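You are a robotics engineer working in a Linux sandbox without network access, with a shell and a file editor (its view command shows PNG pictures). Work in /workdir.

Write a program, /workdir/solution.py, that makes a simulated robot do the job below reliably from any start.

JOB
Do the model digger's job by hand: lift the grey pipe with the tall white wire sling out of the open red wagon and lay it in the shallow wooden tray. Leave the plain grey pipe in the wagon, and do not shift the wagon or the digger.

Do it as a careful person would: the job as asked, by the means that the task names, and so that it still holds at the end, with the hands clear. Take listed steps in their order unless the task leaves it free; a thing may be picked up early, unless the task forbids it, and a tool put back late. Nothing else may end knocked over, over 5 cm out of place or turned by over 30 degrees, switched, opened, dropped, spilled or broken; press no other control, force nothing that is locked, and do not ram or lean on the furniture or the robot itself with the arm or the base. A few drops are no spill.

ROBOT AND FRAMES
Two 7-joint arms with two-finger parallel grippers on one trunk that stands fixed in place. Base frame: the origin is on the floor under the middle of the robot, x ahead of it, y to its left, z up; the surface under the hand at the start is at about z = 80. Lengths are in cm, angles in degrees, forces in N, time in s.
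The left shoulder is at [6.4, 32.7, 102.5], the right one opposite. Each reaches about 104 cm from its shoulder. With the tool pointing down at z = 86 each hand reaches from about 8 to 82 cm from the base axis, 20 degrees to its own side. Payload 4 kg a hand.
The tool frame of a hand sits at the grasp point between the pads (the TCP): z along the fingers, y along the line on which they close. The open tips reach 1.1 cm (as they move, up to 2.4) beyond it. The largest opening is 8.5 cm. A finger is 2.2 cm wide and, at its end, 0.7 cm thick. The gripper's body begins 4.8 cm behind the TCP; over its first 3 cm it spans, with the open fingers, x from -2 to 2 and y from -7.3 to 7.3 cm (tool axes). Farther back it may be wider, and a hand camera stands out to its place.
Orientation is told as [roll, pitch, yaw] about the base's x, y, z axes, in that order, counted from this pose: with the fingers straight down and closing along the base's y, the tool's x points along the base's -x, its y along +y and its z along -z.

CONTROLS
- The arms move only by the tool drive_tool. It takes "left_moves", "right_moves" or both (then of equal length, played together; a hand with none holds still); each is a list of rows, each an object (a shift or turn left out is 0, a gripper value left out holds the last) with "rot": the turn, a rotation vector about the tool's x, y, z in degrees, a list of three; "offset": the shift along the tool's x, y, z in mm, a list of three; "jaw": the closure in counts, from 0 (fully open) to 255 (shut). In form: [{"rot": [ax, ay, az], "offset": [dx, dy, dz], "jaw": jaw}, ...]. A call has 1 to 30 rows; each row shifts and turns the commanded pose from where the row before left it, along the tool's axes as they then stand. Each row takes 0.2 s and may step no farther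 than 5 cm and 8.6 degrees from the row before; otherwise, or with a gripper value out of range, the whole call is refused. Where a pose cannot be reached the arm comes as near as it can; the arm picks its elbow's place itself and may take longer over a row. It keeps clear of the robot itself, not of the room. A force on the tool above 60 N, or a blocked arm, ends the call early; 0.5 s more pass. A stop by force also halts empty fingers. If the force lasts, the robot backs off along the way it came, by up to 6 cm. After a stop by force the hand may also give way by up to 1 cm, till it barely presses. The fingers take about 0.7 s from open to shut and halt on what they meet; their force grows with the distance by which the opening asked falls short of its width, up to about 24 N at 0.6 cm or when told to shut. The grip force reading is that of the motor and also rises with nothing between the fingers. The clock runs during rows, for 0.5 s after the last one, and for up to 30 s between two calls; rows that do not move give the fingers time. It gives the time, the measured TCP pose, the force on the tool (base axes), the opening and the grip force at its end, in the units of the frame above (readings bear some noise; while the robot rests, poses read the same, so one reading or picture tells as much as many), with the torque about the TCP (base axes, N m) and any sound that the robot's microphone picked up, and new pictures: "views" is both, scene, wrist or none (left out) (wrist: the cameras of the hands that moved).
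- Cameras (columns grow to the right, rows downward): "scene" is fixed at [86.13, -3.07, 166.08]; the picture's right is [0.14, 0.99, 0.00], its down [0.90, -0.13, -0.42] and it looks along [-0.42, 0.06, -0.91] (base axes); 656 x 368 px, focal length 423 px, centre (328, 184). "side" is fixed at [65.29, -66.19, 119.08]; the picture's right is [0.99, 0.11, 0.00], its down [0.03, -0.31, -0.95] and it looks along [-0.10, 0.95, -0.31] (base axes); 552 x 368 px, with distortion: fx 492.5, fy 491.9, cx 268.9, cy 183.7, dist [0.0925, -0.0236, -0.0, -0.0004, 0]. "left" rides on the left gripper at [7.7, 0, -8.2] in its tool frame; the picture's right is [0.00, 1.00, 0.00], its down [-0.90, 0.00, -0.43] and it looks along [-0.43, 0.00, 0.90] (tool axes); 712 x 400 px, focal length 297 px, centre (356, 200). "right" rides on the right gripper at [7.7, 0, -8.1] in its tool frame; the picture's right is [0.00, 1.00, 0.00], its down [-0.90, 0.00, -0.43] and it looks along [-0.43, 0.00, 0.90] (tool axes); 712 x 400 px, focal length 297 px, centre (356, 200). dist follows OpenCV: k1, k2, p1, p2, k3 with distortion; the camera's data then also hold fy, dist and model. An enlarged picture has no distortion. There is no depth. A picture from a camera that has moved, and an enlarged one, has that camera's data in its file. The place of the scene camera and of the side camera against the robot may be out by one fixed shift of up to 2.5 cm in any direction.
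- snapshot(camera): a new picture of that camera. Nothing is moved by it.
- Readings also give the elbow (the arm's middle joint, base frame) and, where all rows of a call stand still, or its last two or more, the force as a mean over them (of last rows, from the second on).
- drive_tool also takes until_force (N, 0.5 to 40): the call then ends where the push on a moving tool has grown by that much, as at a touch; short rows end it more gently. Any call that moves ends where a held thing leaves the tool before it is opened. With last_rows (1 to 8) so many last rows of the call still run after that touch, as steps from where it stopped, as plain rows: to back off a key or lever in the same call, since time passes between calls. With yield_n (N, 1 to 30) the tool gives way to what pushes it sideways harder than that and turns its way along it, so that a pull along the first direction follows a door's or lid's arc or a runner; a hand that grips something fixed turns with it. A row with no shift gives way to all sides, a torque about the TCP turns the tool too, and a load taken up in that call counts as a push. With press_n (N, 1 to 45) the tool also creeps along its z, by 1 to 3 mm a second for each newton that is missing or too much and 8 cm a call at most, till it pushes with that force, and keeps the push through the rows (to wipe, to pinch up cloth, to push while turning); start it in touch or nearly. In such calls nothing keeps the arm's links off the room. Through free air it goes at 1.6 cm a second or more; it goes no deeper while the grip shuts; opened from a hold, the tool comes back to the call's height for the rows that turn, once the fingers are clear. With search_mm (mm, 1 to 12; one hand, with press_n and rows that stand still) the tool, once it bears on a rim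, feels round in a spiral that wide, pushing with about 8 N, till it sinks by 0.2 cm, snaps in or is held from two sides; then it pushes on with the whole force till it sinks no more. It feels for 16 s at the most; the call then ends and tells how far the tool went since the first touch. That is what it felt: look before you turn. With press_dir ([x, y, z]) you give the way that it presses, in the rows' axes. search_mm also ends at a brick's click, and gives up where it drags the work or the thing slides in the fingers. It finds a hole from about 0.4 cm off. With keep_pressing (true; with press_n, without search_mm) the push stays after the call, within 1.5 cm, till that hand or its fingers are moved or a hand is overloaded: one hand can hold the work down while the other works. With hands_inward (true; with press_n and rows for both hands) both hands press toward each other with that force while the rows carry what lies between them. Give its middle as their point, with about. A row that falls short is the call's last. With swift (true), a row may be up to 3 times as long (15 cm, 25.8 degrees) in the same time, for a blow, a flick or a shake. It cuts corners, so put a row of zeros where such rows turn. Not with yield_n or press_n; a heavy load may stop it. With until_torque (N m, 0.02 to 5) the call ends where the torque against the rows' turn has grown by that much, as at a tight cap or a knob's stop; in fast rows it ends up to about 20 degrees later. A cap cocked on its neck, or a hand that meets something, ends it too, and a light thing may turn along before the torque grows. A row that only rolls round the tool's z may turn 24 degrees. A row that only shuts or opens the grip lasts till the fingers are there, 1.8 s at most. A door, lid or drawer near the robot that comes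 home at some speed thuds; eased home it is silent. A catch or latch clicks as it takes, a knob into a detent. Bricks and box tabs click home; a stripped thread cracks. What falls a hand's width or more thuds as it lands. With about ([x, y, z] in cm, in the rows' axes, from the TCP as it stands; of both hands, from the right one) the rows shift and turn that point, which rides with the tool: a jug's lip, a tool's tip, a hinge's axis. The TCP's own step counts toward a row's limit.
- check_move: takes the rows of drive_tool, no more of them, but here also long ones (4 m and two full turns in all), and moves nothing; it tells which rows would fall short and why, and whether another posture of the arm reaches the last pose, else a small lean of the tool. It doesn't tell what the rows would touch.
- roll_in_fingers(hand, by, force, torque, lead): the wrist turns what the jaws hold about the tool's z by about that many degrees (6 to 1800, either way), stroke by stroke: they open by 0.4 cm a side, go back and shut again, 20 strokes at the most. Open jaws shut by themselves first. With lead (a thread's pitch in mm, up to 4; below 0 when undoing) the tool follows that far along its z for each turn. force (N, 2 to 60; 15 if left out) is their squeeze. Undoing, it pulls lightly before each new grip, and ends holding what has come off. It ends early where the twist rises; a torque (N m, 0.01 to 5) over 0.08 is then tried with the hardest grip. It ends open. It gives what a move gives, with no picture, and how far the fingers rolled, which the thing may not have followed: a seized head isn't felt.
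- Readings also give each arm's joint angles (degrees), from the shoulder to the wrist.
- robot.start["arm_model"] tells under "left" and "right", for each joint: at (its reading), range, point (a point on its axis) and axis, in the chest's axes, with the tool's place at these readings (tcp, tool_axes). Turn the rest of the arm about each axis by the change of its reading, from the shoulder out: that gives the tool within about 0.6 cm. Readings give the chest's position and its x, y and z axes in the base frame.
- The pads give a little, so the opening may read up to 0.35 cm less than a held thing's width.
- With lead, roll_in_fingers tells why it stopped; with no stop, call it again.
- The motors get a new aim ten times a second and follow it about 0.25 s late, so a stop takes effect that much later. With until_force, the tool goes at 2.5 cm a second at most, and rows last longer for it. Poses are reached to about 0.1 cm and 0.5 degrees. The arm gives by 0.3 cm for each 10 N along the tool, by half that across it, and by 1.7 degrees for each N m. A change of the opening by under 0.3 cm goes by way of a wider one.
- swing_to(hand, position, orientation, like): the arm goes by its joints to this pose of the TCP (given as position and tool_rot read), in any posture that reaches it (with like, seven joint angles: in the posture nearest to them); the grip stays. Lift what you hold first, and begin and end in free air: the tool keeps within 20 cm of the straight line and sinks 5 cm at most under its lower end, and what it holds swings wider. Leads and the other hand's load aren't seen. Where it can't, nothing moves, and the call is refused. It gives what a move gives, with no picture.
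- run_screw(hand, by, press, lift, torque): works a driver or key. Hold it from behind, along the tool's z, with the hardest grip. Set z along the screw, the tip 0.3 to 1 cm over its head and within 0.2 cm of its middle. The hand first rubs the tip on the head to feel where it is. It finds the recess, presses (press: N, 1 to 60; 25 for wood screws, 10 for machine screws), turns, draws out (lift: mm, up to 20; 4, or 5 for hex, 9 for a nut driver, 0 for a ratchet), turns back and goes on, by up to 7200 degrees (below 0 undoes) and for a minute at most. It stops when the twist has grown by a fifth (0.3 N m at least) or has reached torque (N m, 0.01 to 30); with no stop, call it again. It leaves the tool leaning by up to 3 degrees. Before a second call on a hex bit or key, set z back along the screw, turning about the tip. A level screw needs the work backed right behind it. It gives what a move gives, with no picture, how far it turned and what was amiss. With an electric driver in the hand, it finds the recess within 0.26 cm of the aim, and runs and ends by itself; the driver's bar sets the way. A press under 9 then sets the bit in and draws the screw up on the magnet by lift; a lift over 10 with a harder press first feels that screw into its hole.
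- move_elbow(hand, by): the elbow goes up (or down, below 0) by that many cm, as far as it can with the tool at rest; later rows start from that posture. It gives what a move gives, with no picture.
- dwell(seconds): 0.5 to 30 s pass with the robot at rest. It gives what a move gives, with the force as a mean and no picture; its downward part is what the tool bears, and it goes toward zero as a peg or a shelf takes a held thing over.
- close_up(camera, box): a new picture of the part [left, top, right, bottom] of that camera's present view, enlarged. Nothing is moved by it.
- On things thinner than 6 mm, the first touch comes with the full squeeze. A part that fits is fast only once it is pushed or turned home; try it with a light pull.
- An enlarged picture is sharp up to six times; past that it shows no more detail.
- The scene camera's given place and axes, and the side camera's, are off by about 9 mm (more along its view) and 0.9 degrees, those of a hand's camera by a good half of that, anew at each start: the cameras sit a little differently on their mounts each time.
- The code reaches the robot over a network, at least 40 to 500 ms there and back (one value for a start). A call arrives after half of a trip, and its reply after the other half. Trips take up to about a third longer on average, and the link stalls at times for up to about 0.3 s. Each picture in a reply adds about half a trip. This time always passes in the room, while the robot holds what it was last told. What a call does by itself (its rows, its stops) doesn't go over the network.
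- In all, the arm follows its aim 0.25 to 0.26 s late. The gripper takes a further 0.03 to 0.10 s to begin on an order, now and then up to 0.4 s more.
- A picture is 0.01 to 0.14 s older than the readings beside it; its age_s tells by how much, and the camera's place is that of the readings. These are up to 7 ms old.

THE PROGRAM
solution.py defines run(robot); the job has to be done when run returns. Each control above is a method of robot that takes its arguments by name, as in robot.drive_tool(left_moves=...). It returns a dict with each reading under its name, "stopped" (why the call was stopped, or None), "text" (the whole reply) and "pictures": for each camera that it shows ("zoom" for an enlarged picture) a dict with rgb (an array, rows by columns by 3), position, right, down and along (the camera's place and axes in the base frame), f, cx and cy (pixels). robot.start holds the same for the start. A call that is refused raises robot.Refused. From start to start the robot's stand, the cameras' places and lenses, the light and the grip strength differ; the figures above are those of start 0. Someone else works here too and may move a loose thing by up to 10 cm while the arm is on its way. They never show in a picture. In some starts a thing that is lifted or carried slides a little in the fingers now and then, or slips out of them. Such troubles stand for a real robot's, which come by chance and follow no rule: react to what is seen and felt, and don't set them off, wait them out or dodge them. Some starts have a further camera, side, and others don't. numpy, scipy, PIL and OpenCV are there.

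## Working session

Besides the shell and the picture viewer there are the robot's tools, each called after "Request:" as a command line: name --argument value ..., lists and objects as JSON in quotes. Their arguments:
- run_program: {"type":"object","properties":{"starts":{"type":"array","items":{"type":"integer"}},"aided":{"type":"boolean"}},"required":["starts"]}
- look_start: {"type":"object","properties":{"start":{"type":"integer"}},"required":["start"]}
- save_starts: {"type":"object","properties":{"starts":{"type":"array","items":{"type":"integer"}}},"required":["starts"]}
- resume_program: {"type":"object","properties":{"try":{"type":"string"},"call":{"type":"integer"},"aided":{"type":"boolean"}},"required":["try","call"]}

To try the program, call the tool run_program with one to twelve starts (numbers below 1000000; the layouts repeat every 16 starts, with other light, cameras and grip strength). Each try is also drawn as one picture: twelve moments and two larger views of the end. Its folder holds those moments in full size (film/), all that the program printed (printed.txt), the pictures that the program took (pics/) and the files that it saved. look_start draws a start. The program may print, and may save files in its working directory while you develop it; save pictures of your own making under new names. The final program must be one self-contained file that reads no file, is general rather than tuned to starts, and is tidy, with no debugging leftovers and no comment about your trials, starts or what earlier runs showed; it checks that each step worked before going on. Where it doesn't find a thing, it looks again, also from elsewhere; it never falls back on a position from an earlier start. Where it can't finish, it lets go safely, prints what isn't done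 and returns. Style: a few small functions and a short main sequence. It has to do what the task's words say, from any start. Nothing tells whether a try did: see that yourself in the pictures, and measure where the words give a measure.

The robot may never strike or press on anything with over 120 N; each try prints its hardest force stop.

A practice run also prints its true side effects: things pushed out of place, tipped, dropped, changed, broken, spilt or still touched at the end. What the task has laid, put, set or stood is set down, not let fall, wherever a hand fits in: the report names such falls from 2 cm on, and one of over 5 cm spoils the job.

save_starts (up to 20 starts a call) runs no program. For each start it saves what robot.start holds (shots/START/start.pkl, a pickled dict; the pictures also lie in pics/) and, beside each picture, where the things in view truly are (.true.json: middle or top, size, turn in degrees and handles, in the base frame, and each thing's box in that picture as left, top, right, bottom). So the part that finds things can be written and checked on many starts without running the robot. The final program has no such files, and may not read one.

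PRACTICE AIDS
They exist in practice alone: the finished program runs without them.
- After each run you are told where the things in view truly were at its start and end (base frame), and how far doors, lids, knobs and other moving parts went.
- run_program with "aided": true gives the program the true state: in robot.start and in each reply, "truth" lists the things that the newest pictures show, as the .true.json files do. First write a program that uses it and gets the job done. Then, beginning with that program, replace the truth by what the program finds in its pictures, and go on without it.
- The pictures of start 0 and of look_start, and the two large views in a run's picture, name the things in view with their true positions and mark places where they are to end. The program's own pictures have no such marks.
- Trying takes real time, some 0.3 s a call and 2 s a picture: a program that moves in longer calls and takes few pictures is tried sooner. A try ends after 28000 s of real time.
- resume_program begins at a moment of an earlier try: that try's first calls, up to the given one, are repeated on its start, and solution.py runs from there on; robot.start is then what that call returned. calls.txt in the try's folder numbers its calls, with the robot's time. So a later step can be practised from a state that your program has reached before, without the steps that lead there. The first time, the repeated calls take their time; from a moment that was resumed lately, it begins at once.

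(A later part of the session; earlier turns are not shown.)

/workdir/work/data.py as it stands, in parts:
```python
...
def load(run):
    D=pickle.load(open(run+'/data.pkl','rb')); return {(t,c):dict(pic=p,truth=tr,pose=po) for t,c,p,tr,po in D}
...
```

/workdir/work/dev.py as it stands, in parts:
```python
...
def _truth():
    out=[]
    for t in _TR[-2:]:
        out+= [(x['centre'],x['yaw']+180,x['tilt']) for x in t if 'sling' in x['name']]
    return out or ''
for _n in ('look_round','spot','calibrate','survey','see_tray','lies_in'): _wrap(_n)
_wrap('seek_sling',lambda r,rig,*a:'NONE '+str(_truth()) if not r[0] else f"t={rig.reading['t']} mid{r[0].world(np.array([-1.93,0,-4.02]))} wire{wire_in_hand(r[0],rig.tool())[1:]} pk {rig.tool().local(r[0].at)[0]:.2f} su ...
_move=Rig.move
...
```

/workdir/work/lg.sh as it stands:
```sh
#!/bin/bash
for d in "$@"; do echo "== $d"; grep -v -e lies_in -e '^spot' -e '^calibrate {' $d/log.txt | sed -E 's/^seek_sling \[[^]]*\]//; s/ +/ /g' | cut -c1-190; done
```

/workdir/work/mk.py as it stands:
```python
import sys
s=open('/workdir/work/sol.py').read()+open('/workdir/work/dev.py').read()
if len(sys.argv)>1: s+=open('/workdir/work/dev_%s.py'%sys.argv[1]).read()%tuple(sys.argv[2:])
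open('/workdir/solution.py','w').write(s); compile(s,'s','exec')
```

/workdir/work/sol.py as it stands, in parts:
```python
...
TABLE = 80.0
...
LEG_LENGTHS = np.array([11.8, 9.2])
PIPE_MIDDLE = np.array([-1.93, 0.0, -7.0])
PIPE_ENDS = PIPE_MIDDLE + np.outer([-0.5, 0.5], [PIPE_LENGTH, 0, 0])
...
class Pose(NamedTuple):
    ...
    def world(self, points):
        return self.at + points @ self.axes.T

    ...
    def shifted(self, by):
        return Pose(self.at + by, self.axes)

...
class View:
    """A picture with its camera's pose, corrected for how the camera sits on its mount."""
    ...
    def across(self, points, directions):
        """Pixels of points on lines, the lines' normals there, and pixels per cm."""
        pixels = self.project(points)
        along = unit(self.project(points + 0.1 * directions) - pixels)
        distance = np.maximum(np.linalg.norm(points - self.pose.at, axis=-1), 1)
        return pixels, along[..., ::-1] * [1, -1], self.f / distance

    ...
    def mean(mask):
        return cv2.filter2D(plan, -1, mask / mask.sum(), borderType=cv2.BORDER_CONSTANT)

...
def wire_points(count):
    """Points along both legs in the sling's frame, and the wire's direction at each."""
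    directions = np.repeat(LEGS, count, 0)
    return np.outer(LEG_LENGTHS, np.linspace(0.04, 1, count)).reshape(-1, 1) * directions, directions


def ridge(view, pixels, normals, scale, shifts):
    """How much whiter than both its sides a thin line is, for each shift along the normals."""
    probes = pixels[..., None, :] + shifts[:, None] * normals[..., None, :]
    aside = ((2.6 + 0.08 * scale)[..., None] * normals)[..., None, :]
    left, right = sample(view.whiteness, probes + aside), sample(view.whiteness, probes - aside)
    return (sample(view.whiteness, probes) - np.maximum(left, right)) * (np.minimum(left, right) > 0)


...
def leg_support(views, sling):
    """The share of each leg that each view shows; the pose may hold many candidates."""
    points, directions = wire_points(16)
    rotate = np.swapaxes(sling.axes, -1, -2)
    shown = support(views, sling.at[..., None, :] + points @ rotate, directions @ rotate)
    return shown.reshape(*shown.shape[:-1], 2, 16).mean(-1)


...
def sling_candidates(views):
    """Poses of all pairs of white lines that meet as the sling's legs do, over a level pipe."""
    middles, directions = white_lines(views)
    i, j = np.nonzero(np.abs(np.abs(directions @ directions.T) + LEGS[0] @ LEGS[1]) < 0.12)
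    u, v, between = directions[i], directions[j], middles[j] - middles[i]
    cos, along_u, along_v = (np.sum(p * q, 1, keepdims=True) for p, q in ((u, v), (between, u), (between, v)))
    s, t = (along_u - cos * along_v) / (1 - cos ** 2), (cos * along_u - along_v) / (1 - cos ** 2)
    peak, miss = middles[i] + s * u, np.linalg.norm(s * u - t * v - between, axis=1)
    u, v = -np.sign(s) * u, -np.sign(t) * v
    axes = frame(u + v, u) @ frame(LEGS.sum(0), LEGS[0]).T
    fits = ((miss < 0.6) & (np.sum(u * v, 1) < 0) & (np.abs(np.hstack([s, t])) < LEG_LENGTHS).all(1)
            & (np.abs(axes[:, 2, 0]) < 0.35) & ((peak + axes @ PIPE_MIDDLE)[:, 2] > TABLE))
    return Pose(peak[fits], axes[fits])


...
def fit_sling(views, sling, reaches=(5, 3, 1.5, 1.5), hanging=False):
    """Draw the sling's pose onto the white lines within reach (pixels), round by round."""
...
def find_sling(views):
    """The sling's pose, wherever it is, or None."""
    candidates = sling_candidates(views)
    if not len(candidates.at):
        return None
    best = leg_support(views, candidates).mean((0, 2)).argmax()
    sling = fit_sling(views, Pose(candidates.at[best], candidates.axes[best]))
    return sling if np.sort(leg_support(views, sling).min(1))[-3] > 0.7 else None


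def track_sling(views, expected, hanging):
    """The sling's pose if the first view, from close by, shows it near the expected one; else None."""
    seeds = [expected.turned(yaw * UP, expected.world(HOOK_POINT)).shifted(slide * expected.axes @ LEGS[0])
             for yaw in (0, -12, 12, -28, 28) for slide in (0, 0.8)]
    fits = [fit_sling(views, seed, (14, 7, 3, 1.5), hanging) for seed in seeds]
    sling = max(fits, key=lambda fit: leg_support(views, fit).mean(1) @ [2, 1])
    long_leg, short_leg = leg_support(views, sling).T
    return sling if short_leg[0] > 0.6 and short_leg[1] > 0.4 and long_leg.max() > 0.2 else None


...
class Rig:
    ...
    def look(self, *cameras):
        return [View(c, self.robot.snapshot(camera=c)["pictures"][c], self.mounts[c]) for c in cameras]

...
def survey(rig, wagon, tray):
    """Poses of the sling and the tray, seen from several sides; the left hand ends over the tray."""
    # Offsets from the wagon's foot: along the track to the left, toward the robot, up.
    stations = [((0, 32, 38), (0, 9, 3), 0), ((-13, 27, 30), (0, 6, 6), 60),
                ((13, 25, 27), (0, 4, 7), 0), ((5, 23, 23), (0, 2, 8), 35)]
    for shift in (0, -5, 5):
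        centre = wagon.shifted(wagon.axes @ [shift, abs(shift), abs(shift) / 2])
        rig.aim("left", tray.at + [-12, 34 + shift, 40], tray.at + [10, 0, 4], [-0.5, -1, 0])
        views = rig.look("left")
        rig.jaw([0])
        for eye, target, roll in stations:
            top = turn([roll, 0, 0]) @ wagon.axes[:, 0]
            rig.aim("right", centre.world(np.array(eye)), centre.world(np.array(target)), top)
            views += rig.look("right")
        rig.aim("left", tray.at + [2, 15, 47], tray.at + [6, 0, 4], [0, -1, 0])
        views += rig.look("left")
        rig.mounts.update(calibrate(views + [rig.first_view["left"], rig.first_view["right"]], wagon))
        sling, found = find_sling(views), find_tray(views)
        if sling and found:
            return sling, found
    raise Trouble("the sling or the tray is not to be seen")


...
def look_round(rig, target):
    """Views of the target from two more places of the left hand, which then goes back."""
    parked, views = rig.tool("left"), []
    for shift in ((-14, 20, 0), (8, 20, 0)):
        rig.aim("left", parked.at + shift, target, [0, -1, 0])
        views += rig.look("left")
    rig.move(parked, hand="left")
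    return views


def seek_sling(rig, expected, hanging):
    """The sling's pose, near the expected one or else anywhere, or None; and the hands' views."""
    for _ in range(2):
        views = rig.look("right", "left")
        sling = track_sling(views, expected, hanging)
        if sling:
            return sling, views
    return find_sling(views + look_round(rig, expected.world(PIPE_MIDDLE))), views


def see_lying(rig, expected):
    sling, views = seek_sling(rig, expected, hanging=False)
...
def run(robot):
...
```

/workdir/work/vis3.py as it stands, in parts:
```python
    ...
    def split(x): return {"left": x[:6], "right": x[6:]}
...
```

Request:
run_program --starts '[23]' --aided true

```text
start 23: the program ran to its end; ended at 361 s after 181 calls; force stops 0; side effects: slung pipe was dropped, not set down; pipe with the wire sling was let fall 10 cm into its place; picture: runs/018_start23/film.png
truly, at the start (base frame, cm): pipe with the wire sling middle [83.9, 2.7, 89.2], turned -90.0 degrees; pipe tray top [66.0, 0.0, 80.3], turned -90.0 degrees; pipe tray middle [66.0, 0.0, 81.0], turned -90.0 degrees
truly, at the end (base frame, cm): pipe with the wire sling middle [62.4, -27.9, 83.5], turned -108.0 degrees; pipe tray top [66.0, 0.0, 80.3], turned -90.0 degrees; pipe tray middle [66.0, 0.0, 81.0], turned -90.0 degrees; grey pipe middle [81.5, 2.9, 86.3], turned -90.0 degrees; lifting hook middle [85.8, 4.3, 98.3], turned to -0.0 degrees (shut 0.0, open 70.0); brown digger bucket middle [88.1, 3.8, 96.9], turned -117.0 degrees; bucket link middle [87.0, 4.1, 101.2], turned to 0.0 degrees (shut 0.0, open 80.0); red wagon middle [84.4, 2.5, 84.0], turned -90.0 degrees; digger coupler middle [87.7, 3.9, 99.6], turned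 to -0.0 degrees (shut 0.0, open 22.0); bucket rocker middle [88.2, 3.8, 101.9], turned to -0.0 degrees (shut 0.0, open 80.0); red wagon second wheelset middle [84.4, -3.8, 82.3], turned to 0.0 degrees (shut 0.0, open 360.0); red wagon third wheelset middle [84.4, 8.6, 82.3], turned to 0.0 degrees (shut 0.0, open 360.0); red wagon first wheelset middle [84.4, -9.1, 82.3], turned to 0.0 degrees (shut 0.0, open 360.0); servo push rod middle [90.0, 1.8, 104.2], turned to 0.0 degrees (shut 0.0, open 80.0); red wagon coupling loop middle [84.4, -12.1, 83.3], turned to -0.0 degrees (shut 0.0, open 50.0); red wagon fourth wheelset middle [84.4, 13.8, 82.3], turned to 0.0 degrees (shut 0.0, open 360.0)
truly, parts that move: bucket link turns from 0 (shut) to 80 (open) degrees: 0 at the start, 0 to 0 on the way, 0 at the end; yellow wagon second wheelset turns from 0 (shut) to 360 (open) degrees: -0 at the start, -0 to -0 on the way, -0 at the end; bucket rocker turns from 0 (shut) to 80 (open) degrees: -0 at the start, -0 to -0 on the way, -0 at the end; digger coupler turns from 0 (shut) to 22 (open) degrees: -0 at the start, -0 to -0 on the way, -0 at the end; yellow wagon coupling loop turns from 0 (shut) to 50 (open) degrees: -0 at the start, -0 to -0 on the way, -0 at the end; yellow wagon first wheelset turns from 0 (shut) to 360 (open) degrees: -0 at the start, -0 to -0 on the way, -0 at the end; yellow wagon third wheelset turns from 0 (shut) to 360 (open) degrees: -0 at the start, -0 to -0 on the way, -0 at the end; servo push rod turns from 0 (shut) to 80 (open) degrees: 0 at the start, 0 to 0 on the way, 0 at the end
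Looking again: the sling is not to be seen.
The sling is not to be seen; it will be set down before the fingers open.
The sling is not to be seen; it will be set down before the fingers open.
Looking again: the sling is not to be seen.
Looking again: the sling lies too flat for a finger to go through it.
Looking again: the sling is not to be seen.
Not done: the slung pipe does not lie in the tray.
```

```bash
cd /workdir && work/lg.sh runs/018_start23
```

```text
== runs/018_start23
survey [84.11 4.61 93.17][ 1.9 0. 89.8] [65.99 -0.02 80.02][ 0. 0. 90.1] 
look_round 
[ 1.8 0.4 89.6] t=50.6 mid[83.94 2.7 89.21] wire[-0.32 5.91] pk 2.20 sup[0.9 0.9 1. 0.38] [([83.9, 2.7, 89.2], 90.0, 0), ([83.9, 2.7, 89.2], 90.0, 0)]
MOVE SHORT left [ 78.26 27.69 106.6 ] [-0.79 -0.26 -0.1 ] None
look_round 
seek_sling None NONE [([83.9, 2.7, 89.2], 90.0, 0), ([83.9, 2.7, 89.2], 90.0, 0)]
survey [84.12 4.61 93.18][ 1.9 0. 89.8] [66.01 -0. 80.02][ 0. 0. 90.] 
[ 1.8 -0.5 89.8] t=115.6 mid[83.97 2.59 89.18] wire[-0.05 6.02] pk 1.65 sup[0.89 1. 1. 1. ] [([83.9, 2.7, 89.2], 90.0, 0), ([83.9, 2.7, 89.2], 90.0, 0)]
[ 1.6 0.1 89.8] t=121.6 mid[83.93 2.73 89.26] wire[-0.25 1.01] pk 2.33 sup[0.55 1. 0.75 1. ] [([83.9, 2.7, 89.2], 90.0, 0), ([83.9, 2.7, 89.2], 90.0, 0)]
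[ 0. -1.9 87.1] t=130.5 mid[80.27 2.99 94.5 ] wire[-0.11 1.24] pk 2.12 sup[0.52 0.98 0.72 1. ] [([80.1, 3.1, 94.5], 89.0, 2), ([80.3, 3.1, 94.5], 87.0, 4)]
MOVE SHORT right [ 61.77 -27.29 97.69] [0.42 0.87 0.22] None
MOVE SHORT right [ 61.77 -27.29 93. ] [0.36 0.83 4.42] None
MOVE SHORT right [ 58.14 -26.6 97.5 ] [0.6 0.04 0.64] None
MOVE SHORT left [ 74.39 29.29 106.54] [-2.45 -0.12 -0.07] None
look_round 
seek_sling None NONE [([62.4, -27.9, 83.5], 72.0, 36), ([62.4, -27.9, 83.5], 72.0, 36)]
see_tray [66.01 -0. 80.02][ 0. 0. 90.] 
MOVE SHORT left [ 73.84 29.46 106.73] [-2.63 -0.03 -0.02] None
look_round 
seek_sling None NONE [([62.4, -27.9, 83.5], 72.0, 36), ([62.4, -27.9, 83.5], 72.0, 36)]
see_tray [66.01 -0. 80.02][ 0. 0. 90.] 
MOVE SHORT left [ 74.06 29.87 106.42] [-3.05 -0.15 -0.24] None
look_round 
seek_sling None NONE [([62.4, -27.9, 83.5], 72.0, 36), ([62.4, -27.9, 83.5], 72.0, 36)]
survey [82.18 5.89 83.02][132.1 7.3 82.1] [66. -0.02 80.04][ 0. 0. 90.] 
survey [79.23 2.94 85.88][ 43.1 10. -80.8] [65.99 -0.03 80.04][ 0. 0. 90.1] 
MOVE SHORT left [ 79.03 30.86 105.64] [-2.51 0.21 0.36] None
look_round 
seek_sling None NONE [([62.4, -27.9, 83.5], 72.0, 36), ([62.4, -27.9, 83.5], 72.0, 36)]
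survey [82.59 5.92 82.37][132.5 -19.4 109.4] [66.02 -0.05 80.03][ 0. 0. 90.] 
```

View /workdir/runs/018_start23/film.png

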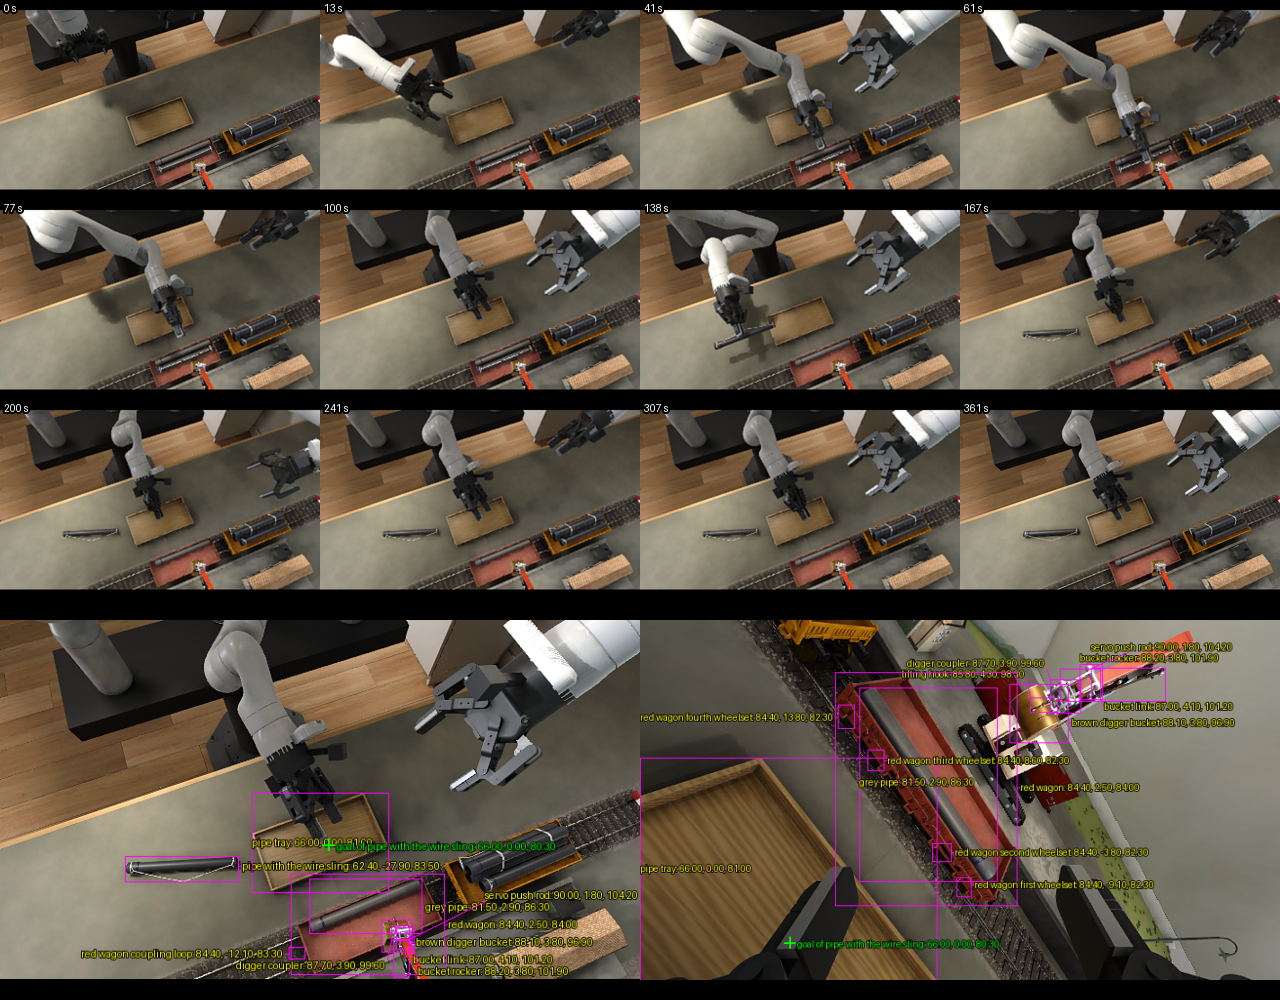

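```bash
cd /workdir && ls runs/018_start23/pics | grep png | head -40 | tr '\n' ' '; cat work/mont.py; python work/mont.py 'runs/018_start23/pics/0[1-4]*_left.png' 2 0.9
```

```text
000_left.png 000_right.png 000_scene.png 000_side.png 001_scene.png 003_left.png 007_right.png 010_right.png 013_right.png 015_right.png 018_left.png 023_right.png 024_left.png 025_right.png 027_left.png 029_left.png 032_left.png 037_right.png 038_left.png 039_right.png 040_left.png 043_left.png 045_left.png 054_left.png 058_right.png 060_right.png 063_right.png 065_right.png 068_left.png 073_right.png 074_left.png 078_right.png 079_left.png 083_right.png 084_left.png 098_right.png 099_left.png 100_right.png 101_left.png 104_left.png import cv2, numpy as np, glob, sys
def mont(fs,out,cols=2,scale=1.0):
    ims=[]
    for f in fs:
        im=cv2.imread(f) if isinstance(f,str) else f
        if scale!=1: im=cv2.resize(im,None,fx=scale,fy=scale,interpolation=cv2.INTER_AREA)
        if isinstance(f,str): cv2.putText(im,f.split('/')[-1][:-4],(3,14),0,0.5,(0,255,255),1)
        ims.append(im)
    h=max(a.shape[0] for a in ims); w=max(a.shape[1] for a in ims)
    ims=[np.pad(a,((0,h-a.shape[0]),(0,w-a.shape[1]),(0,0))) for a in ims]
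    while len(ims)%cols: ims.append(ims[0]*0)
    cv2.imwrite(out,np.vstack([np.hstack(ims[j:j+cols]) for j in range(0,len(ims),cols)]))
if __name__=='__main__':
    fs=[f for f in sorted(glob.glob(sys.argv[1])) if '/000_' not in f]
    mont(fs,'work/m.png',int(sys.argv[2]),float(sys.argv[3]))
```

View /workdir/work/m.png

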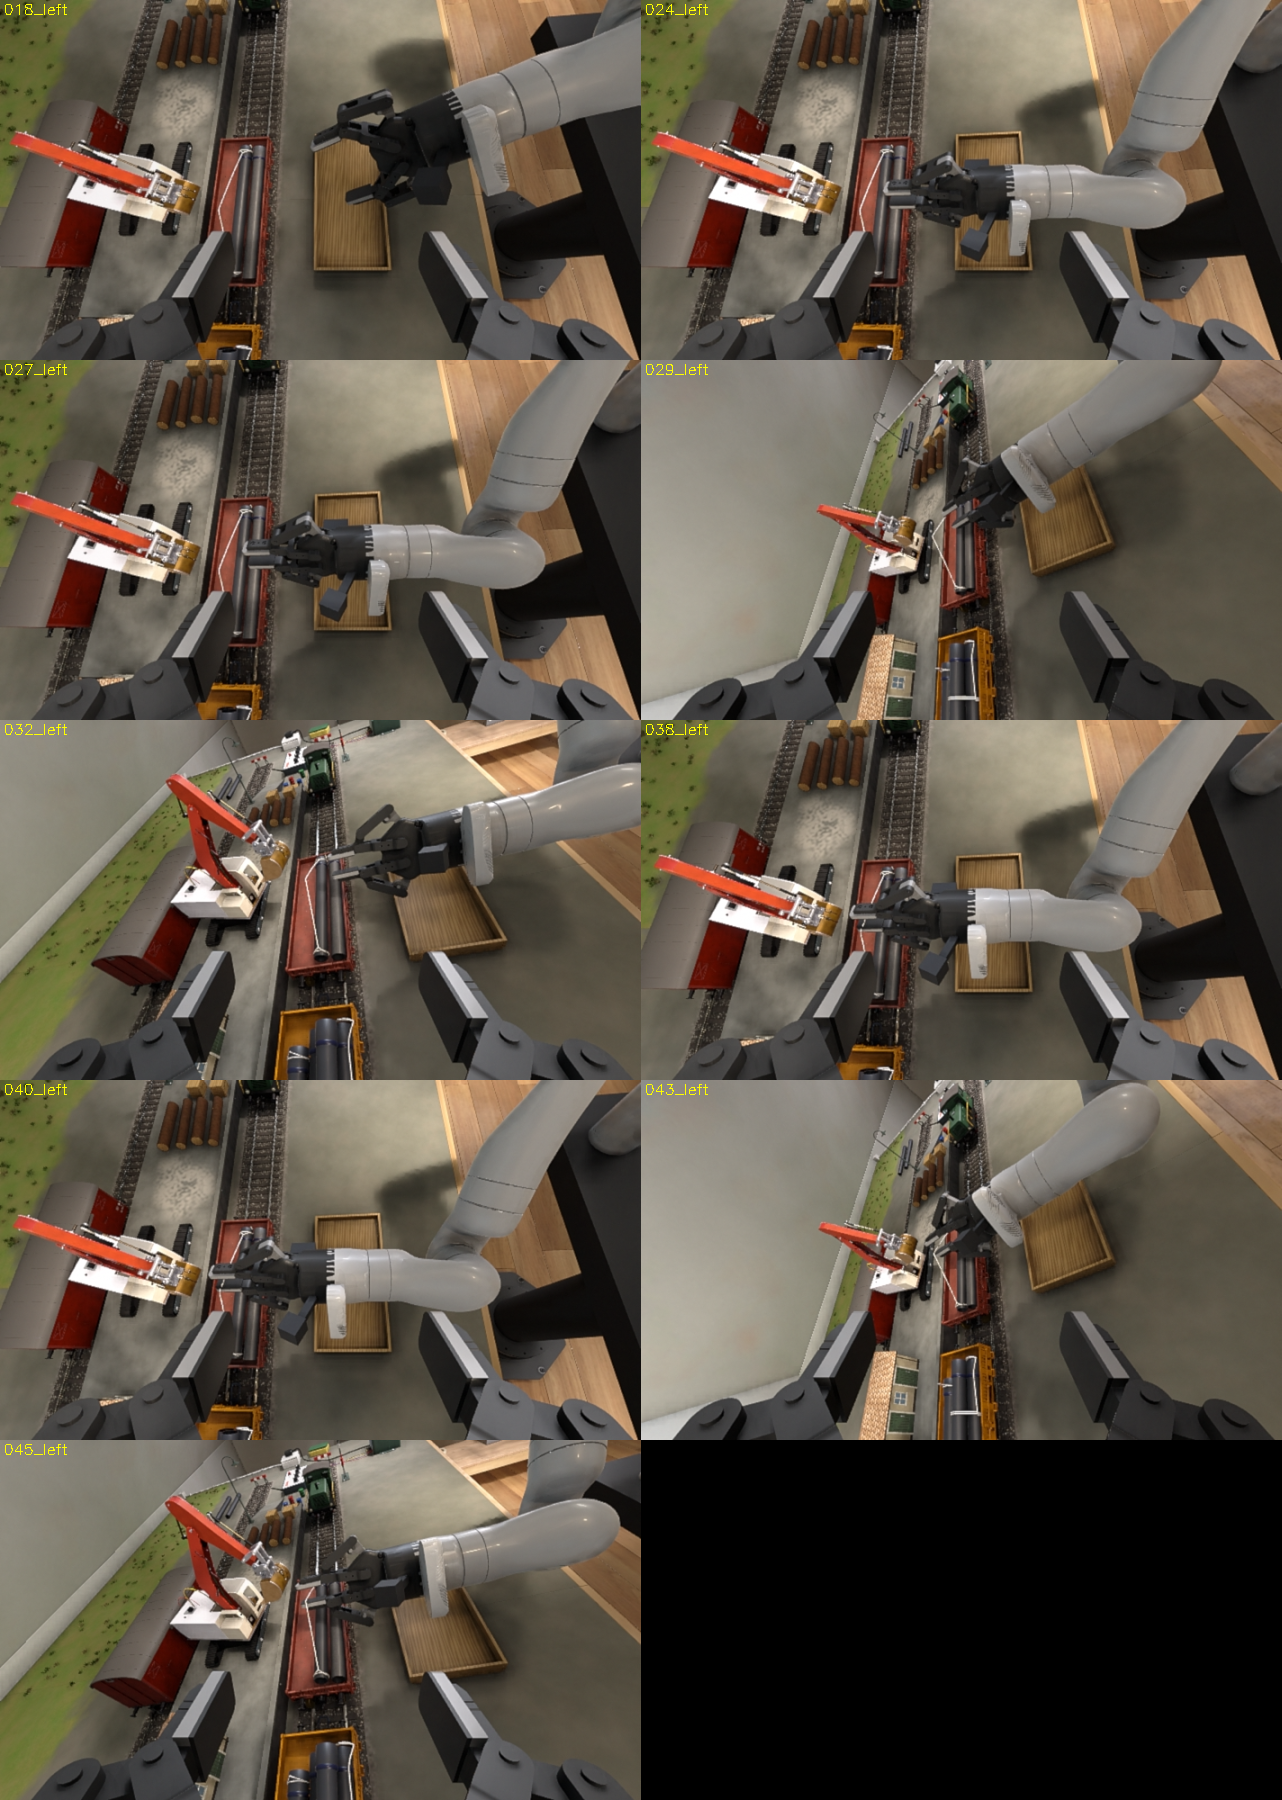

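```bash
cd /workdir && cat runs/018_start23/pics/018_left.json | tr -d '\n ' | cut -c1-400; echo; ls runs/018_start23/pics | grep png | sed 's/.png//; s/_left/L/; s/_right/R/' | tr '\n' ' '; grep calibrate runs/018_start23/log.txt
```

```text
{"position":[66.47,12.95,127.07],"right":[-0.9952,0.0015,-0.0981],"down":[0.0336,0.9448,-0.3256],"along":[0.0923,-0.3274,-0.9403],"f":296.6,"cx":356.0,"cy":200.0,"age_s":0.045}

000L 000R 000_scene 000_side 001_scene 003L 007R 010R 013R 015R 018L 023R 024L 025R 027L 029L 032L 037R 038L 039R 040L 043L 045L 054L 058R 060R 063R 065R 068L 073R 074L 078R 079L 083R 084L 098R 099L 100R 101L 104L 106L 109R 110L 111R 113L 115L 117L 123R 124L 125R 126L 128L 131L 138L 141R 143R 145R 148R 150L 153L 156R 158R 160R 163R 165L 171L 174R 177R 179R 181R 183L 188R 189L 190R 191L 193L 196L 202L 207R 209R 211R 213R 215L calibrate {'left': array([-0.3 , -0.03, -0.44,  0.27,  0.05, -0.13]), 'right': array([ 0.25, -0.51,  0.48, -0.35, -0.29,  0.42])} 
calibrate {'left': array([-0.3 , -0.02, -0.44,  0.27,  0.04, -0.16]), 'right': array([ 0.24, -0.54,  0.52, -0.38, -0.28,  0.43])} 
calibrate {'left': array([-0.26, -0.05, -0.49,  0.26,  0.01, -0.19]), 'right': array([ 0.23, -0.51,  0.46, -0.32, -0.29,  0.37])} 
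calibrate {'left': array([-0.36, -0.03, -0.52,  0.29,  0.12, -0.17]), 'right': array([ 0.2 , -0.53,  0.47, -0.35, -0.21,  0.45])} 
calibrate {'left': array([-0.28, -0.07, -0.47,  0.24,  0.03, -0.12]), 'right': array([ 0.24, -0.49,  0.46, -0.32, -0.29,  0.43])} 
calibrate {'left': array([-0.33, -0.12, -0.46,  0.18,  0.06, -0.1 ]), 'right': array([ 0.25, -0.47,  0.5 , -0.33, -0.27,  0.46])} 
```

```bash
cd /workdir && cat > work/rp.py <<'EOF'
import sys,json,glob,re,cv2,numpy as np; sys.path.insert(0,'/workdir/work')
from sol import *
np.set_printoptions(precision=2,suppress=True,linewidth=200)
def eul(R): return Rotation.from_matrix(R).as_euler('xyz',degrees=True).round(1)
def mounts(run):
    l=[x for x in open(run+'/log.txt') if x.startswith('calibrate {')][0]
    return eval(l[10:],{'array':np.array})
def names(run): return [f.split('/')[-1][:-4] for f in sorted(glob.glob(run+'/pics/*.png')) if not f.split('/')[-1].startswith('000') and 'scene' not in f]
def view(run,n,m=None):
    f=glob.glob(run+'/pics/%03d_*.png'%int(str(n)[:3]))[0]; c=f[:-4].split('_')[-1]; p=json.load(open(f[:-4]+'.json')); p['rgb']=cv2.imread(f)[...,::-1]
    return View(c,p,(m or mounts(run))[c])
EOF
cat > work/t8.py <<'EOF'
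from rp import *
def show(run,ns):
    V=[view(run,n) for n in ns]; C=sling_candidates(V)
    if not len(C.at): print(run[-8:],ns[0],'none'); return
    b=leg_support(V,C).mean((0,2)).argmax(); s=fit_sling(V,Pose(C.at[b],C.axes[b]))
    print(run[-8:],str(ns[0])[:3],s.at,eul(s.axes),np.sort(leg_support(V,s).min(1))[::-1],'%.2f'%leg_support(V,s).mean())
r='runs/018_start23'
for ns in ([3,7,10,13,15,18],[54,58,60,63,65,68],[138,141,143,145,148,150],[153,156,158,160,163,165],[171,174,177,179,181,183],[202,207,209,211,213,215],[25,27,29,32],[39,40,43,45],[100,101,104,106],[125,126,128,131],[190,191,193,196]): show(r,ns)
for r in sorted(glob.glob('runs/01[567]_*')): show(r,names(r)[:6])
EOF
python work/t8.py
```

```text
_start23 3 [84.12  4.61 93.18] [ 1.9  0.  89.8] [1.   0.98 0.98 0.97 0.95 0.38] 0.94
_start23 54 [84.11  4.61 93.19] [ 1.8  0.  89.8] [1.   1.   0.97 0.96 0.96 0.86] 0.98
_start23 138 [ 81.77 -13.05  81.  ] [134.6 -20.3 108.9] [0.76 0.73 0.64 0.6  0.45 0.05] 0.70
_start23 153 [78.72  5.67 86.26] [ 46.9  -9.  -99.5] [0.93 0.83 0.77 0.71 0.57 0.27] 0.72
_start23 171 [79.1   3.14 86.03] [ 43.1   9.4 -81.4] [0.86 0.79 0.79 0.59 0.5  0.27] 0.70
_start23 202 [82.55  5.75 82.38] [132.8 -19.4 109.4] [0.88 0.85 0.82 0.63 0.2  0.05] 0.71
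_start23 25 [84.09  4.65 93.21] [ 1.8  0.4 89.5] [1.   0.9  0.86 0.38] 0.88
_start23 39 [84.09  4.68 93.22] [ 1.8  0.5 89.5] [0.82 0.59 0.58 0.31] 0.74
_start23 100 none
_start23 125 none
_start23 190 [81.02 13.2  82.97] [165.5 -17.9  93.6] [0.58 0.45 0.42 0.19] 0.54
_start14 004 [84.15  4.58 93.16] [ 1.9 -0.  89.9] [1.   0.98 0.96 0.96 0.87 0.86] 0.95
_start16 003 [79.08  9.72 93.2 ] [ 1.5 -0.1 90. ] [1.   0.91 0.9  0.82 0.8  0.77] 0.88
_start17 003 [84.07  4.78 93.17] [ 1.5  0.1 89.9] [1.   0.94 0.93 0.9  0.89 0.88] 0.94
_start18 003 [78.97  4.63 93.23] [ 1.9 -0.1 90. ] [1.   0.92 0.9  0.88 0.87 0.76] 0.91
_start19 003 [79.14  9.64 93.19] [ 1.8  0.  89.9] [1.   0.98 0.97 0.95 0.94 0.91] 0.97
_start22 003 [79.06  9.57 93.13] [ 1.8 -0.1 89.9] [1.   0.96 0.95 0.95 0.92 0.84] 0.95
```

```bash
cd /workdir
cat > work/t8.py <<'EOF'
from rp import *
def show(run,ns):
    V=[view(run,n) for n in ns]; C=sling_candidates(V)
    if not len(C.at): print(run[-8:],ns[0],'none'); return
    b=leg_support(V,C).mean((0,2)).argmax(); s=fit_sling(V,Pose(C.at[b],C.axes[b]))
    P,Dn=wire_points(30); P=s.world(P); Dn=Dn@s.axes.T
    R=np.array([ridge(v,*v.across(P,Dn),np.array([-1.2,0,1.2])).max(-1) for v in V]).reshape(len(V),2,30)
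    print(run[-8:],str(ns[0])[:3],s.at,'%.2f'%leg_support(V,s).mean(),'med',np.median(R,(0,2)),'clip.4',np.clip(R/.4,0,1).mean((0,2)),np.sort(np.median(R,2).min(1))[::-1])
r='runs/018_start23'
for ns in ([3,7,10,13,15,18],[138,141,143,145,148,150],[153,156,158,160,163,165],[171,174,177,179,181,183],[202,207,209,211,213,215],[25,27,29,32],[39,40,43,45],[190,191,193,196]): show(r,ns)
for r in sorted(glob.glob('runs/01[567]_*')): show(r,names(r)[:6])
EOF
python work/t8.py
```

```text
_start23 3 [84.12  4.61 93.18] 0.94 med [0.47 0.38] clip.4 [0.86 0.76] [ 0.44  0.42  0.31  0.3   0.25 -0.01]
_start23 138 [ 81.77 -13.05  81.  ] 0.70 med [0.22 0.2 ] clip.4 [0.55 0.46] [ 0.25  0.18  0.18  0.16  0.04 -0.01]
_start23 153 [78.72  5.67 86.26] 0.72 med [0.2  0.25] clip.4 [0.46 0.55] [0.26 0.24 0.24 0.21 0.14 0.02]
_start23 171 [79.1   3.14 86.03] 0.70 med [0.21 0.19] clip.4 [0.53 0.5 ] [ 0.32  0.32  0.22  0.17  0.11 -0.01]
_start23 202 [82.55  5.75 82.38] 0.71 med [0.23 0.22] clip.4 [0.55 0.47] [ 0.28  0.27  0.24  0.16  0.   -0.  ]
_start23 25 [84.09  4.65 93.21] 0.88 med [0.48 0.5 ] clip.4 [0.84 0.76] [ 0.53  0.33  0.25 -0.01]
_start23 39 [84.09  4.68 93.22] 0.74 med [0.34 0.5 ] clip.4 [0.6  0.78] [ 0.38  0.28  0.17 -0.01]
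_start23 190 [81.02 13.2  82.97] 0.54 med [0.13 0.09] clip.4 [0.37 0.35] [ 0.13  0.08  0.07 -0.  ]
_start14 004 [84.15  4.58 93.16] 0.95 med [0.44 0.49] clip.4 [0.82 0.85] [0.52 0.47 0.42 0.35 0.32 0.26]
_start16 003 [79.08  9.72 93.2 ] 0.88 med [0.34 0.32] clip.4 [0.7 0.7] [0.37 0.3  0.27 0.27 0.26 0.13]
_start17 003 [84.07  4.78 93.17] 0.94 med [0.39 0.4 ] clip.4 [0.79 0.79] [0.52 0.37 0.33 0.32 0.32 0.22]
_start18 003 [78.97  4.63 93.23] 0.91 med [0.39 0.36] clip.4 [0.75 0.73] [0.51 0.33 0.3  0.25 0.21 0.15]
_start19 003 [79.14  9.64 93.19] 0.97 med [0.41 0.44] clip.4 [0.79 0.81] [0.52 0.34 0.32 0.31 0.24 0.23]
_start22 003 [79.06  9.57 93.13] 0.95 med [0.4  0.43] clip.4 [0.79 0.83] [0.43 0.41 0.35 0.35 0.29 0.26]
```

```bash
cd /workdir && python - <<'EOF'
p='/workdir/work/sol.py'
s=open(p).read()
def rep(a,b):
    global s
    assert s.count(a)==1,(s.count(a),a)
    s=s.replace(a,b)
rep('''    fits = ((miss < 0.6) & (np.sum(u * v, 1) < 0) & (np.abs(np.hstack([s, t])) < LEG_LENGTHS).all(1)
            & (np.abs(axes[:, 2, 0]) < 0.35) & ((peak + axes @ PIPE_MIDDLE)[:, 2] > TABLE))
''','''    lowest = peak[:, 2] + (axes[:, 2] @ PIPE_ENDS.T).min(1)
    fits = ((miss < 0.6) & (np.sum(u * v, 1) < 0) & (np.abs(np.hstack([s, t])) < LEG_LENGTHS).all(1)
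            & (np.abs(axes[:, 2, 0]) < 0.25) & (axes[:, 2, 2] > -0.3) & (lowest > TABLE + 0.3))
''')
rep('''    return sling if np.sort(leg_support(views, sling).min(1))[-3] > 0.7 else None
''','''    shown = leg_support(views, sling)
    return sling if np.sort(shown.min(1))[-3] > 0.7 and shown.mean() > 0.75 else None
''')
rep('''    sling = max(fits, key=lambda fit: leg_support(views, fit).mean(1) @ [2, 1])
    long_leg, short_leg = leg_support(views, sling).T
    return sling if short_leg[0] > 0.6 and short_leg[1] > 0.4 and long_leg.max() > 0.2 else None
''','''    sling = max(fits, key=lambda fit: leg_support(views[:1] + views, fit).mean())
    long_leg, short_leg = leg_support(views, sling).T
    return sling if short_leg[0] > 0.6 and short_leg[1:].max() > 0.4 and long_leg.max() > 0.2 else None
''')
rep('''    for _ in range(2):
        views = rig.look("right", "left")
        sling = track_sling(views, expected, hanging)
        if sling:
            return sling, views
    return find_sling(views + look_round(rig, expected.world(PIPE_MIDDLE))), views
''','''    views = rig.look("right", "left")
    sling = track_sling(views, expected, hanging)
    if not sling:
        others = look_round(rig, expected.world(PIPE_MIDDLE))
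        views = rig.look("right", "left")
        sling = track_sling(views + others, expected, hanging) or find_sling(views + others)
    return sling, views
''')
rep('((-14, 20, 0), (8, 20, 0))','((-16, 18, 0), (4, 18, 0))')
rep('tray.at + [2, 15, 47], tray.at + [6, 0, 4]','tray.at + [2, 13, 47], tray.at + [6, 9, 4]')
rep('''    for shift in (0, -5, 5):
        centre = wagon.shifted(wagon.axes @ [shift, abs(shift), abs(shift) / 2])
''','''    for shift in (0, -10, 10):
        centre = wagon.shifted(wagon.axes @ [shift, 0.8 * abs(shift), 0.3 * abs(shift)])
''')
open(p,'w').write(s)
d=open('/workdir/work/dev.py').read()
d=d.replace('''sup{leg_support(r[1],r[0]).ravel()} {_truth()}")''','''sup{leg_support(r[1],r[0]).ravel()} {_truth()[:1]} e{np.round(rig.reading['right_elbow'])}")''')
open('/workdir/work/dev.py','w').write(d)
EOF
python work/t8.py | cut -c1-70; python work/mk.py drop '[8,0,0]' 97
```

```text
_start23 3 [84.12  4.61 93.18] 0.94 med [0.47 0.38] clip.4 [0.86 0.76]
_start23 138 [78.69  6.92 86.41] 0.70 med [0.28 0.19] clip.4 [0.57 0.4
_start23 153 [79.36  8.44 85.64] 0.72 med [0.26 0.17] clip.4 [0.55 0.4
_start23 171 [79.03  7.47 86.1 ] 0.68 med [0.22 0.18] clip.4 [0.52 0.4
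_start23 202 [78.11  4.97 87.08] 0.70 med [0.24 0.2 ] clip.4 [0.54 0.4
_start23 25 [84.09  4.65 93.21] 0.88 med [0.48 0.5 ] clip.4 [0.84 0.76
_start23 39 [84.09  4.68 93.22] 0.74 med [0.34 0.5 ] clip.4 [0.6  0.78
_start23 190 [81.52 15.24 85.67] 0.54 med [0.01 0.18] clip.4 [0.31 0.4
_start14 004 [84.15  4.58 93.16] 0.95 med [0.44 0.49] clip.4 [0.82 0.8
_start16 003 [79.08  9.72 93.2 ] 0.88 med [0.34 0.32] clip.4 [0.7 0.7]
_start17 003 [84.07  4.78 93.17] 0.94 med [0.39 0.4 ] clip.4 [0.79 0.7
_start18 003 [78.97  4.63 93.23] 0.91 med [0.39 0.36] clip.4 [0.75 0.7
_start19 003 [79.14  9.64 93.19] 0.97 med [0.41 0.44] clip.4 [0.79 0.8
_start22 003 [79.06  9.57 93.13] 0.95 med [0.4  0.43] clip.4 [0.79 0.8
```

Request:
run_program --starts '[23]' --aided true

```text
start 23: the program ran to its end; ended at 170 s after 85 calls; force stops 0; side effects: slung pipe was dropped, not set down; pipe with the wire sling was let fall 10 cm into its place; picture: runs/019_start23/film.png
truly, at the start (base frame, cm): pipe with the wire sling middle [83.9, 2.7, 89.2], turned -90.0 degrees; pipe tray top [66.0, 0.0, 80.3], turned -90.0 degrees; pipe tray middle [66.0, 0.0, 81.0], turned -90.0 degrees
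truly, at the end (base frame, cm): pipe with the wire sling middle [64.2, 0.6, 81.0], turned -102.0 degrees; pipe tray top [66.0, 0.0, 80.3], turned -90.0 degrees; pipe tray middle [66.0, 0.0, 81.0], turned -90.0 degrees; bucket link middle [87.0, 4.1, 101.2], turned to 0.0 degrees (shut 0.0, open 80.0); bucket rocker middle [88.2, 3.8, 101.9], turned to -0.0 degrees (shut 0.0, open 80.0); lifting hook middle [85.8, 4.3, 98.3], turned to -0.0 degrees (shut 0.0, open 70.0); digger coupler middle [87.7, 3.9, 99.6], turned to -0.0 degrees (shut 0.0, open 22.0); servo push rod middle [90.0, 1.8, 104.2], turned to 0.0 degrees (shut 0.0, open 80.0); grey pipe middle [81.5, 2.9, 86.3], turned -90.0 degrees; digger stick middle [92.1, 2.7, 105.3], turned to -0.0 degrees (shut 0.0, open 28.0); servo horn middle [92.1, 1.4, 106.1], turned to -0.0 degrees (shut 0.0, open 80.0); brown digger bucket middle [88.1, 3.8, 96.9], turned -117.0 degrees; red wagon coupling loop middle [84.4, -12.1, 83.3], turned to -0.0 degrees (shut 0.0, open 50.0); red wagon first wheelset middle [84.4, -9.1, 82.3], turned to 0.0 degrees (shut 0.0, open 360.0); red wagon second wheelset middle [84.4, -3.8, 82.3], turned to 0.0 degrees (shut 0.0, open 360.0); red wagon middle [84.4, 2.5, 84.0], turned -90.0 degrees
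truly, parts that move: bucket link turns from 0 (shut) to 80 (open) degrees: 0 at the start, 0 to 0 on the way, 0 at the end; yellow wagon second wheelset turns from 0 (shut) to 360 (open) degrees: -0 at the start, -0 to -0 on the way, -0 at the end; bucket rocker turns from 0 (shut) to 80 (open) degrees: -0 at the start, -0 to -0 on the way, -0 at the end; digger coupler turns from 0 (shut) to 22 (open) degrees: -0 at the start, -0 to -0 on the way, -0 at the end; yellow wagon coupling loop turns from 0 (shut) to 50 (open) degrees: -0 at the start, -0 to -0 on the way, -0 at the end; yellow wagon first wheelset turns from 0 (shut) to 360 (open) degrees: -0 at the start, -0 to -0 on the way, -0 at the end; yellow wagon third wheelset turns from 0 (shut) to 360 (open) degrees: -0 at the start, -0 to -0 on the way, -0 at the end; servo push rod turns from 0 (shut) to 80 (open) degrees: 0 at the start, 0 to 0 on the way, 0 at the end
The sling is not to be seen; it will be set down before the fingers open.
Looking again: the sling is not to be seen.
Done: the slung pipe lies in the tray.
```

```bash
cd /workdir && work/lg.sh runs/019_start23
```

```text
== runs/019_start23
survey [84.1 4.63 93.19][ 1.7 0.1 89.9] [65.95 -0.01 80.04][ 0. 0. 90.] 
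[ 1.7 0. 89.7] t=43.8 mid[83.99 2.65 89.16] wire[-0.38 5.96] pk 2.03 sup[0.9 0.89 1. 1. ] [([83.9, 2.7, 89.2], 90.0, 0)] e[16. 7. 94.]
[ 1.3 0.7 89.5] t=49.7 mid[84. 2.7 89.17] wire[-0.4 1.14] pk 1.97 sup[0.57 0.95 0.73 1. ] [([83.9, 2.7, 89.2], 90.0, 0)] e[21. 5. 94.]
[ 0. -1.6 89. ] t=58.0 mid[80.19 2.8 94.15] wire[-0.12 1.13] pk 1.96 sup[0.53 0.94 0.74 1. ] [([80.2, 2.9, 94.1], 89.0, 3)] e[17. 8. 99.]
look_round 
seek_sling None NONE [([64.2, 0.6, 81.0], 78.0, 100), ([64.2, 0.6, 81.0], 78.0, 100)]
see_tray [65.95 -0.01 80.04][ 0. 0. 90.] 
look_round 
seek_sling None NONE [([64.2, 0.6, 81.0], 78.0, 100), ([64.2, 0.6, 81.0], 78.0, 100)]
survey [60.65 3.19 80.38][-98.1 0.6 78.5] [66.02 -0.05 80.02][ 0. 0. 90.] 
```

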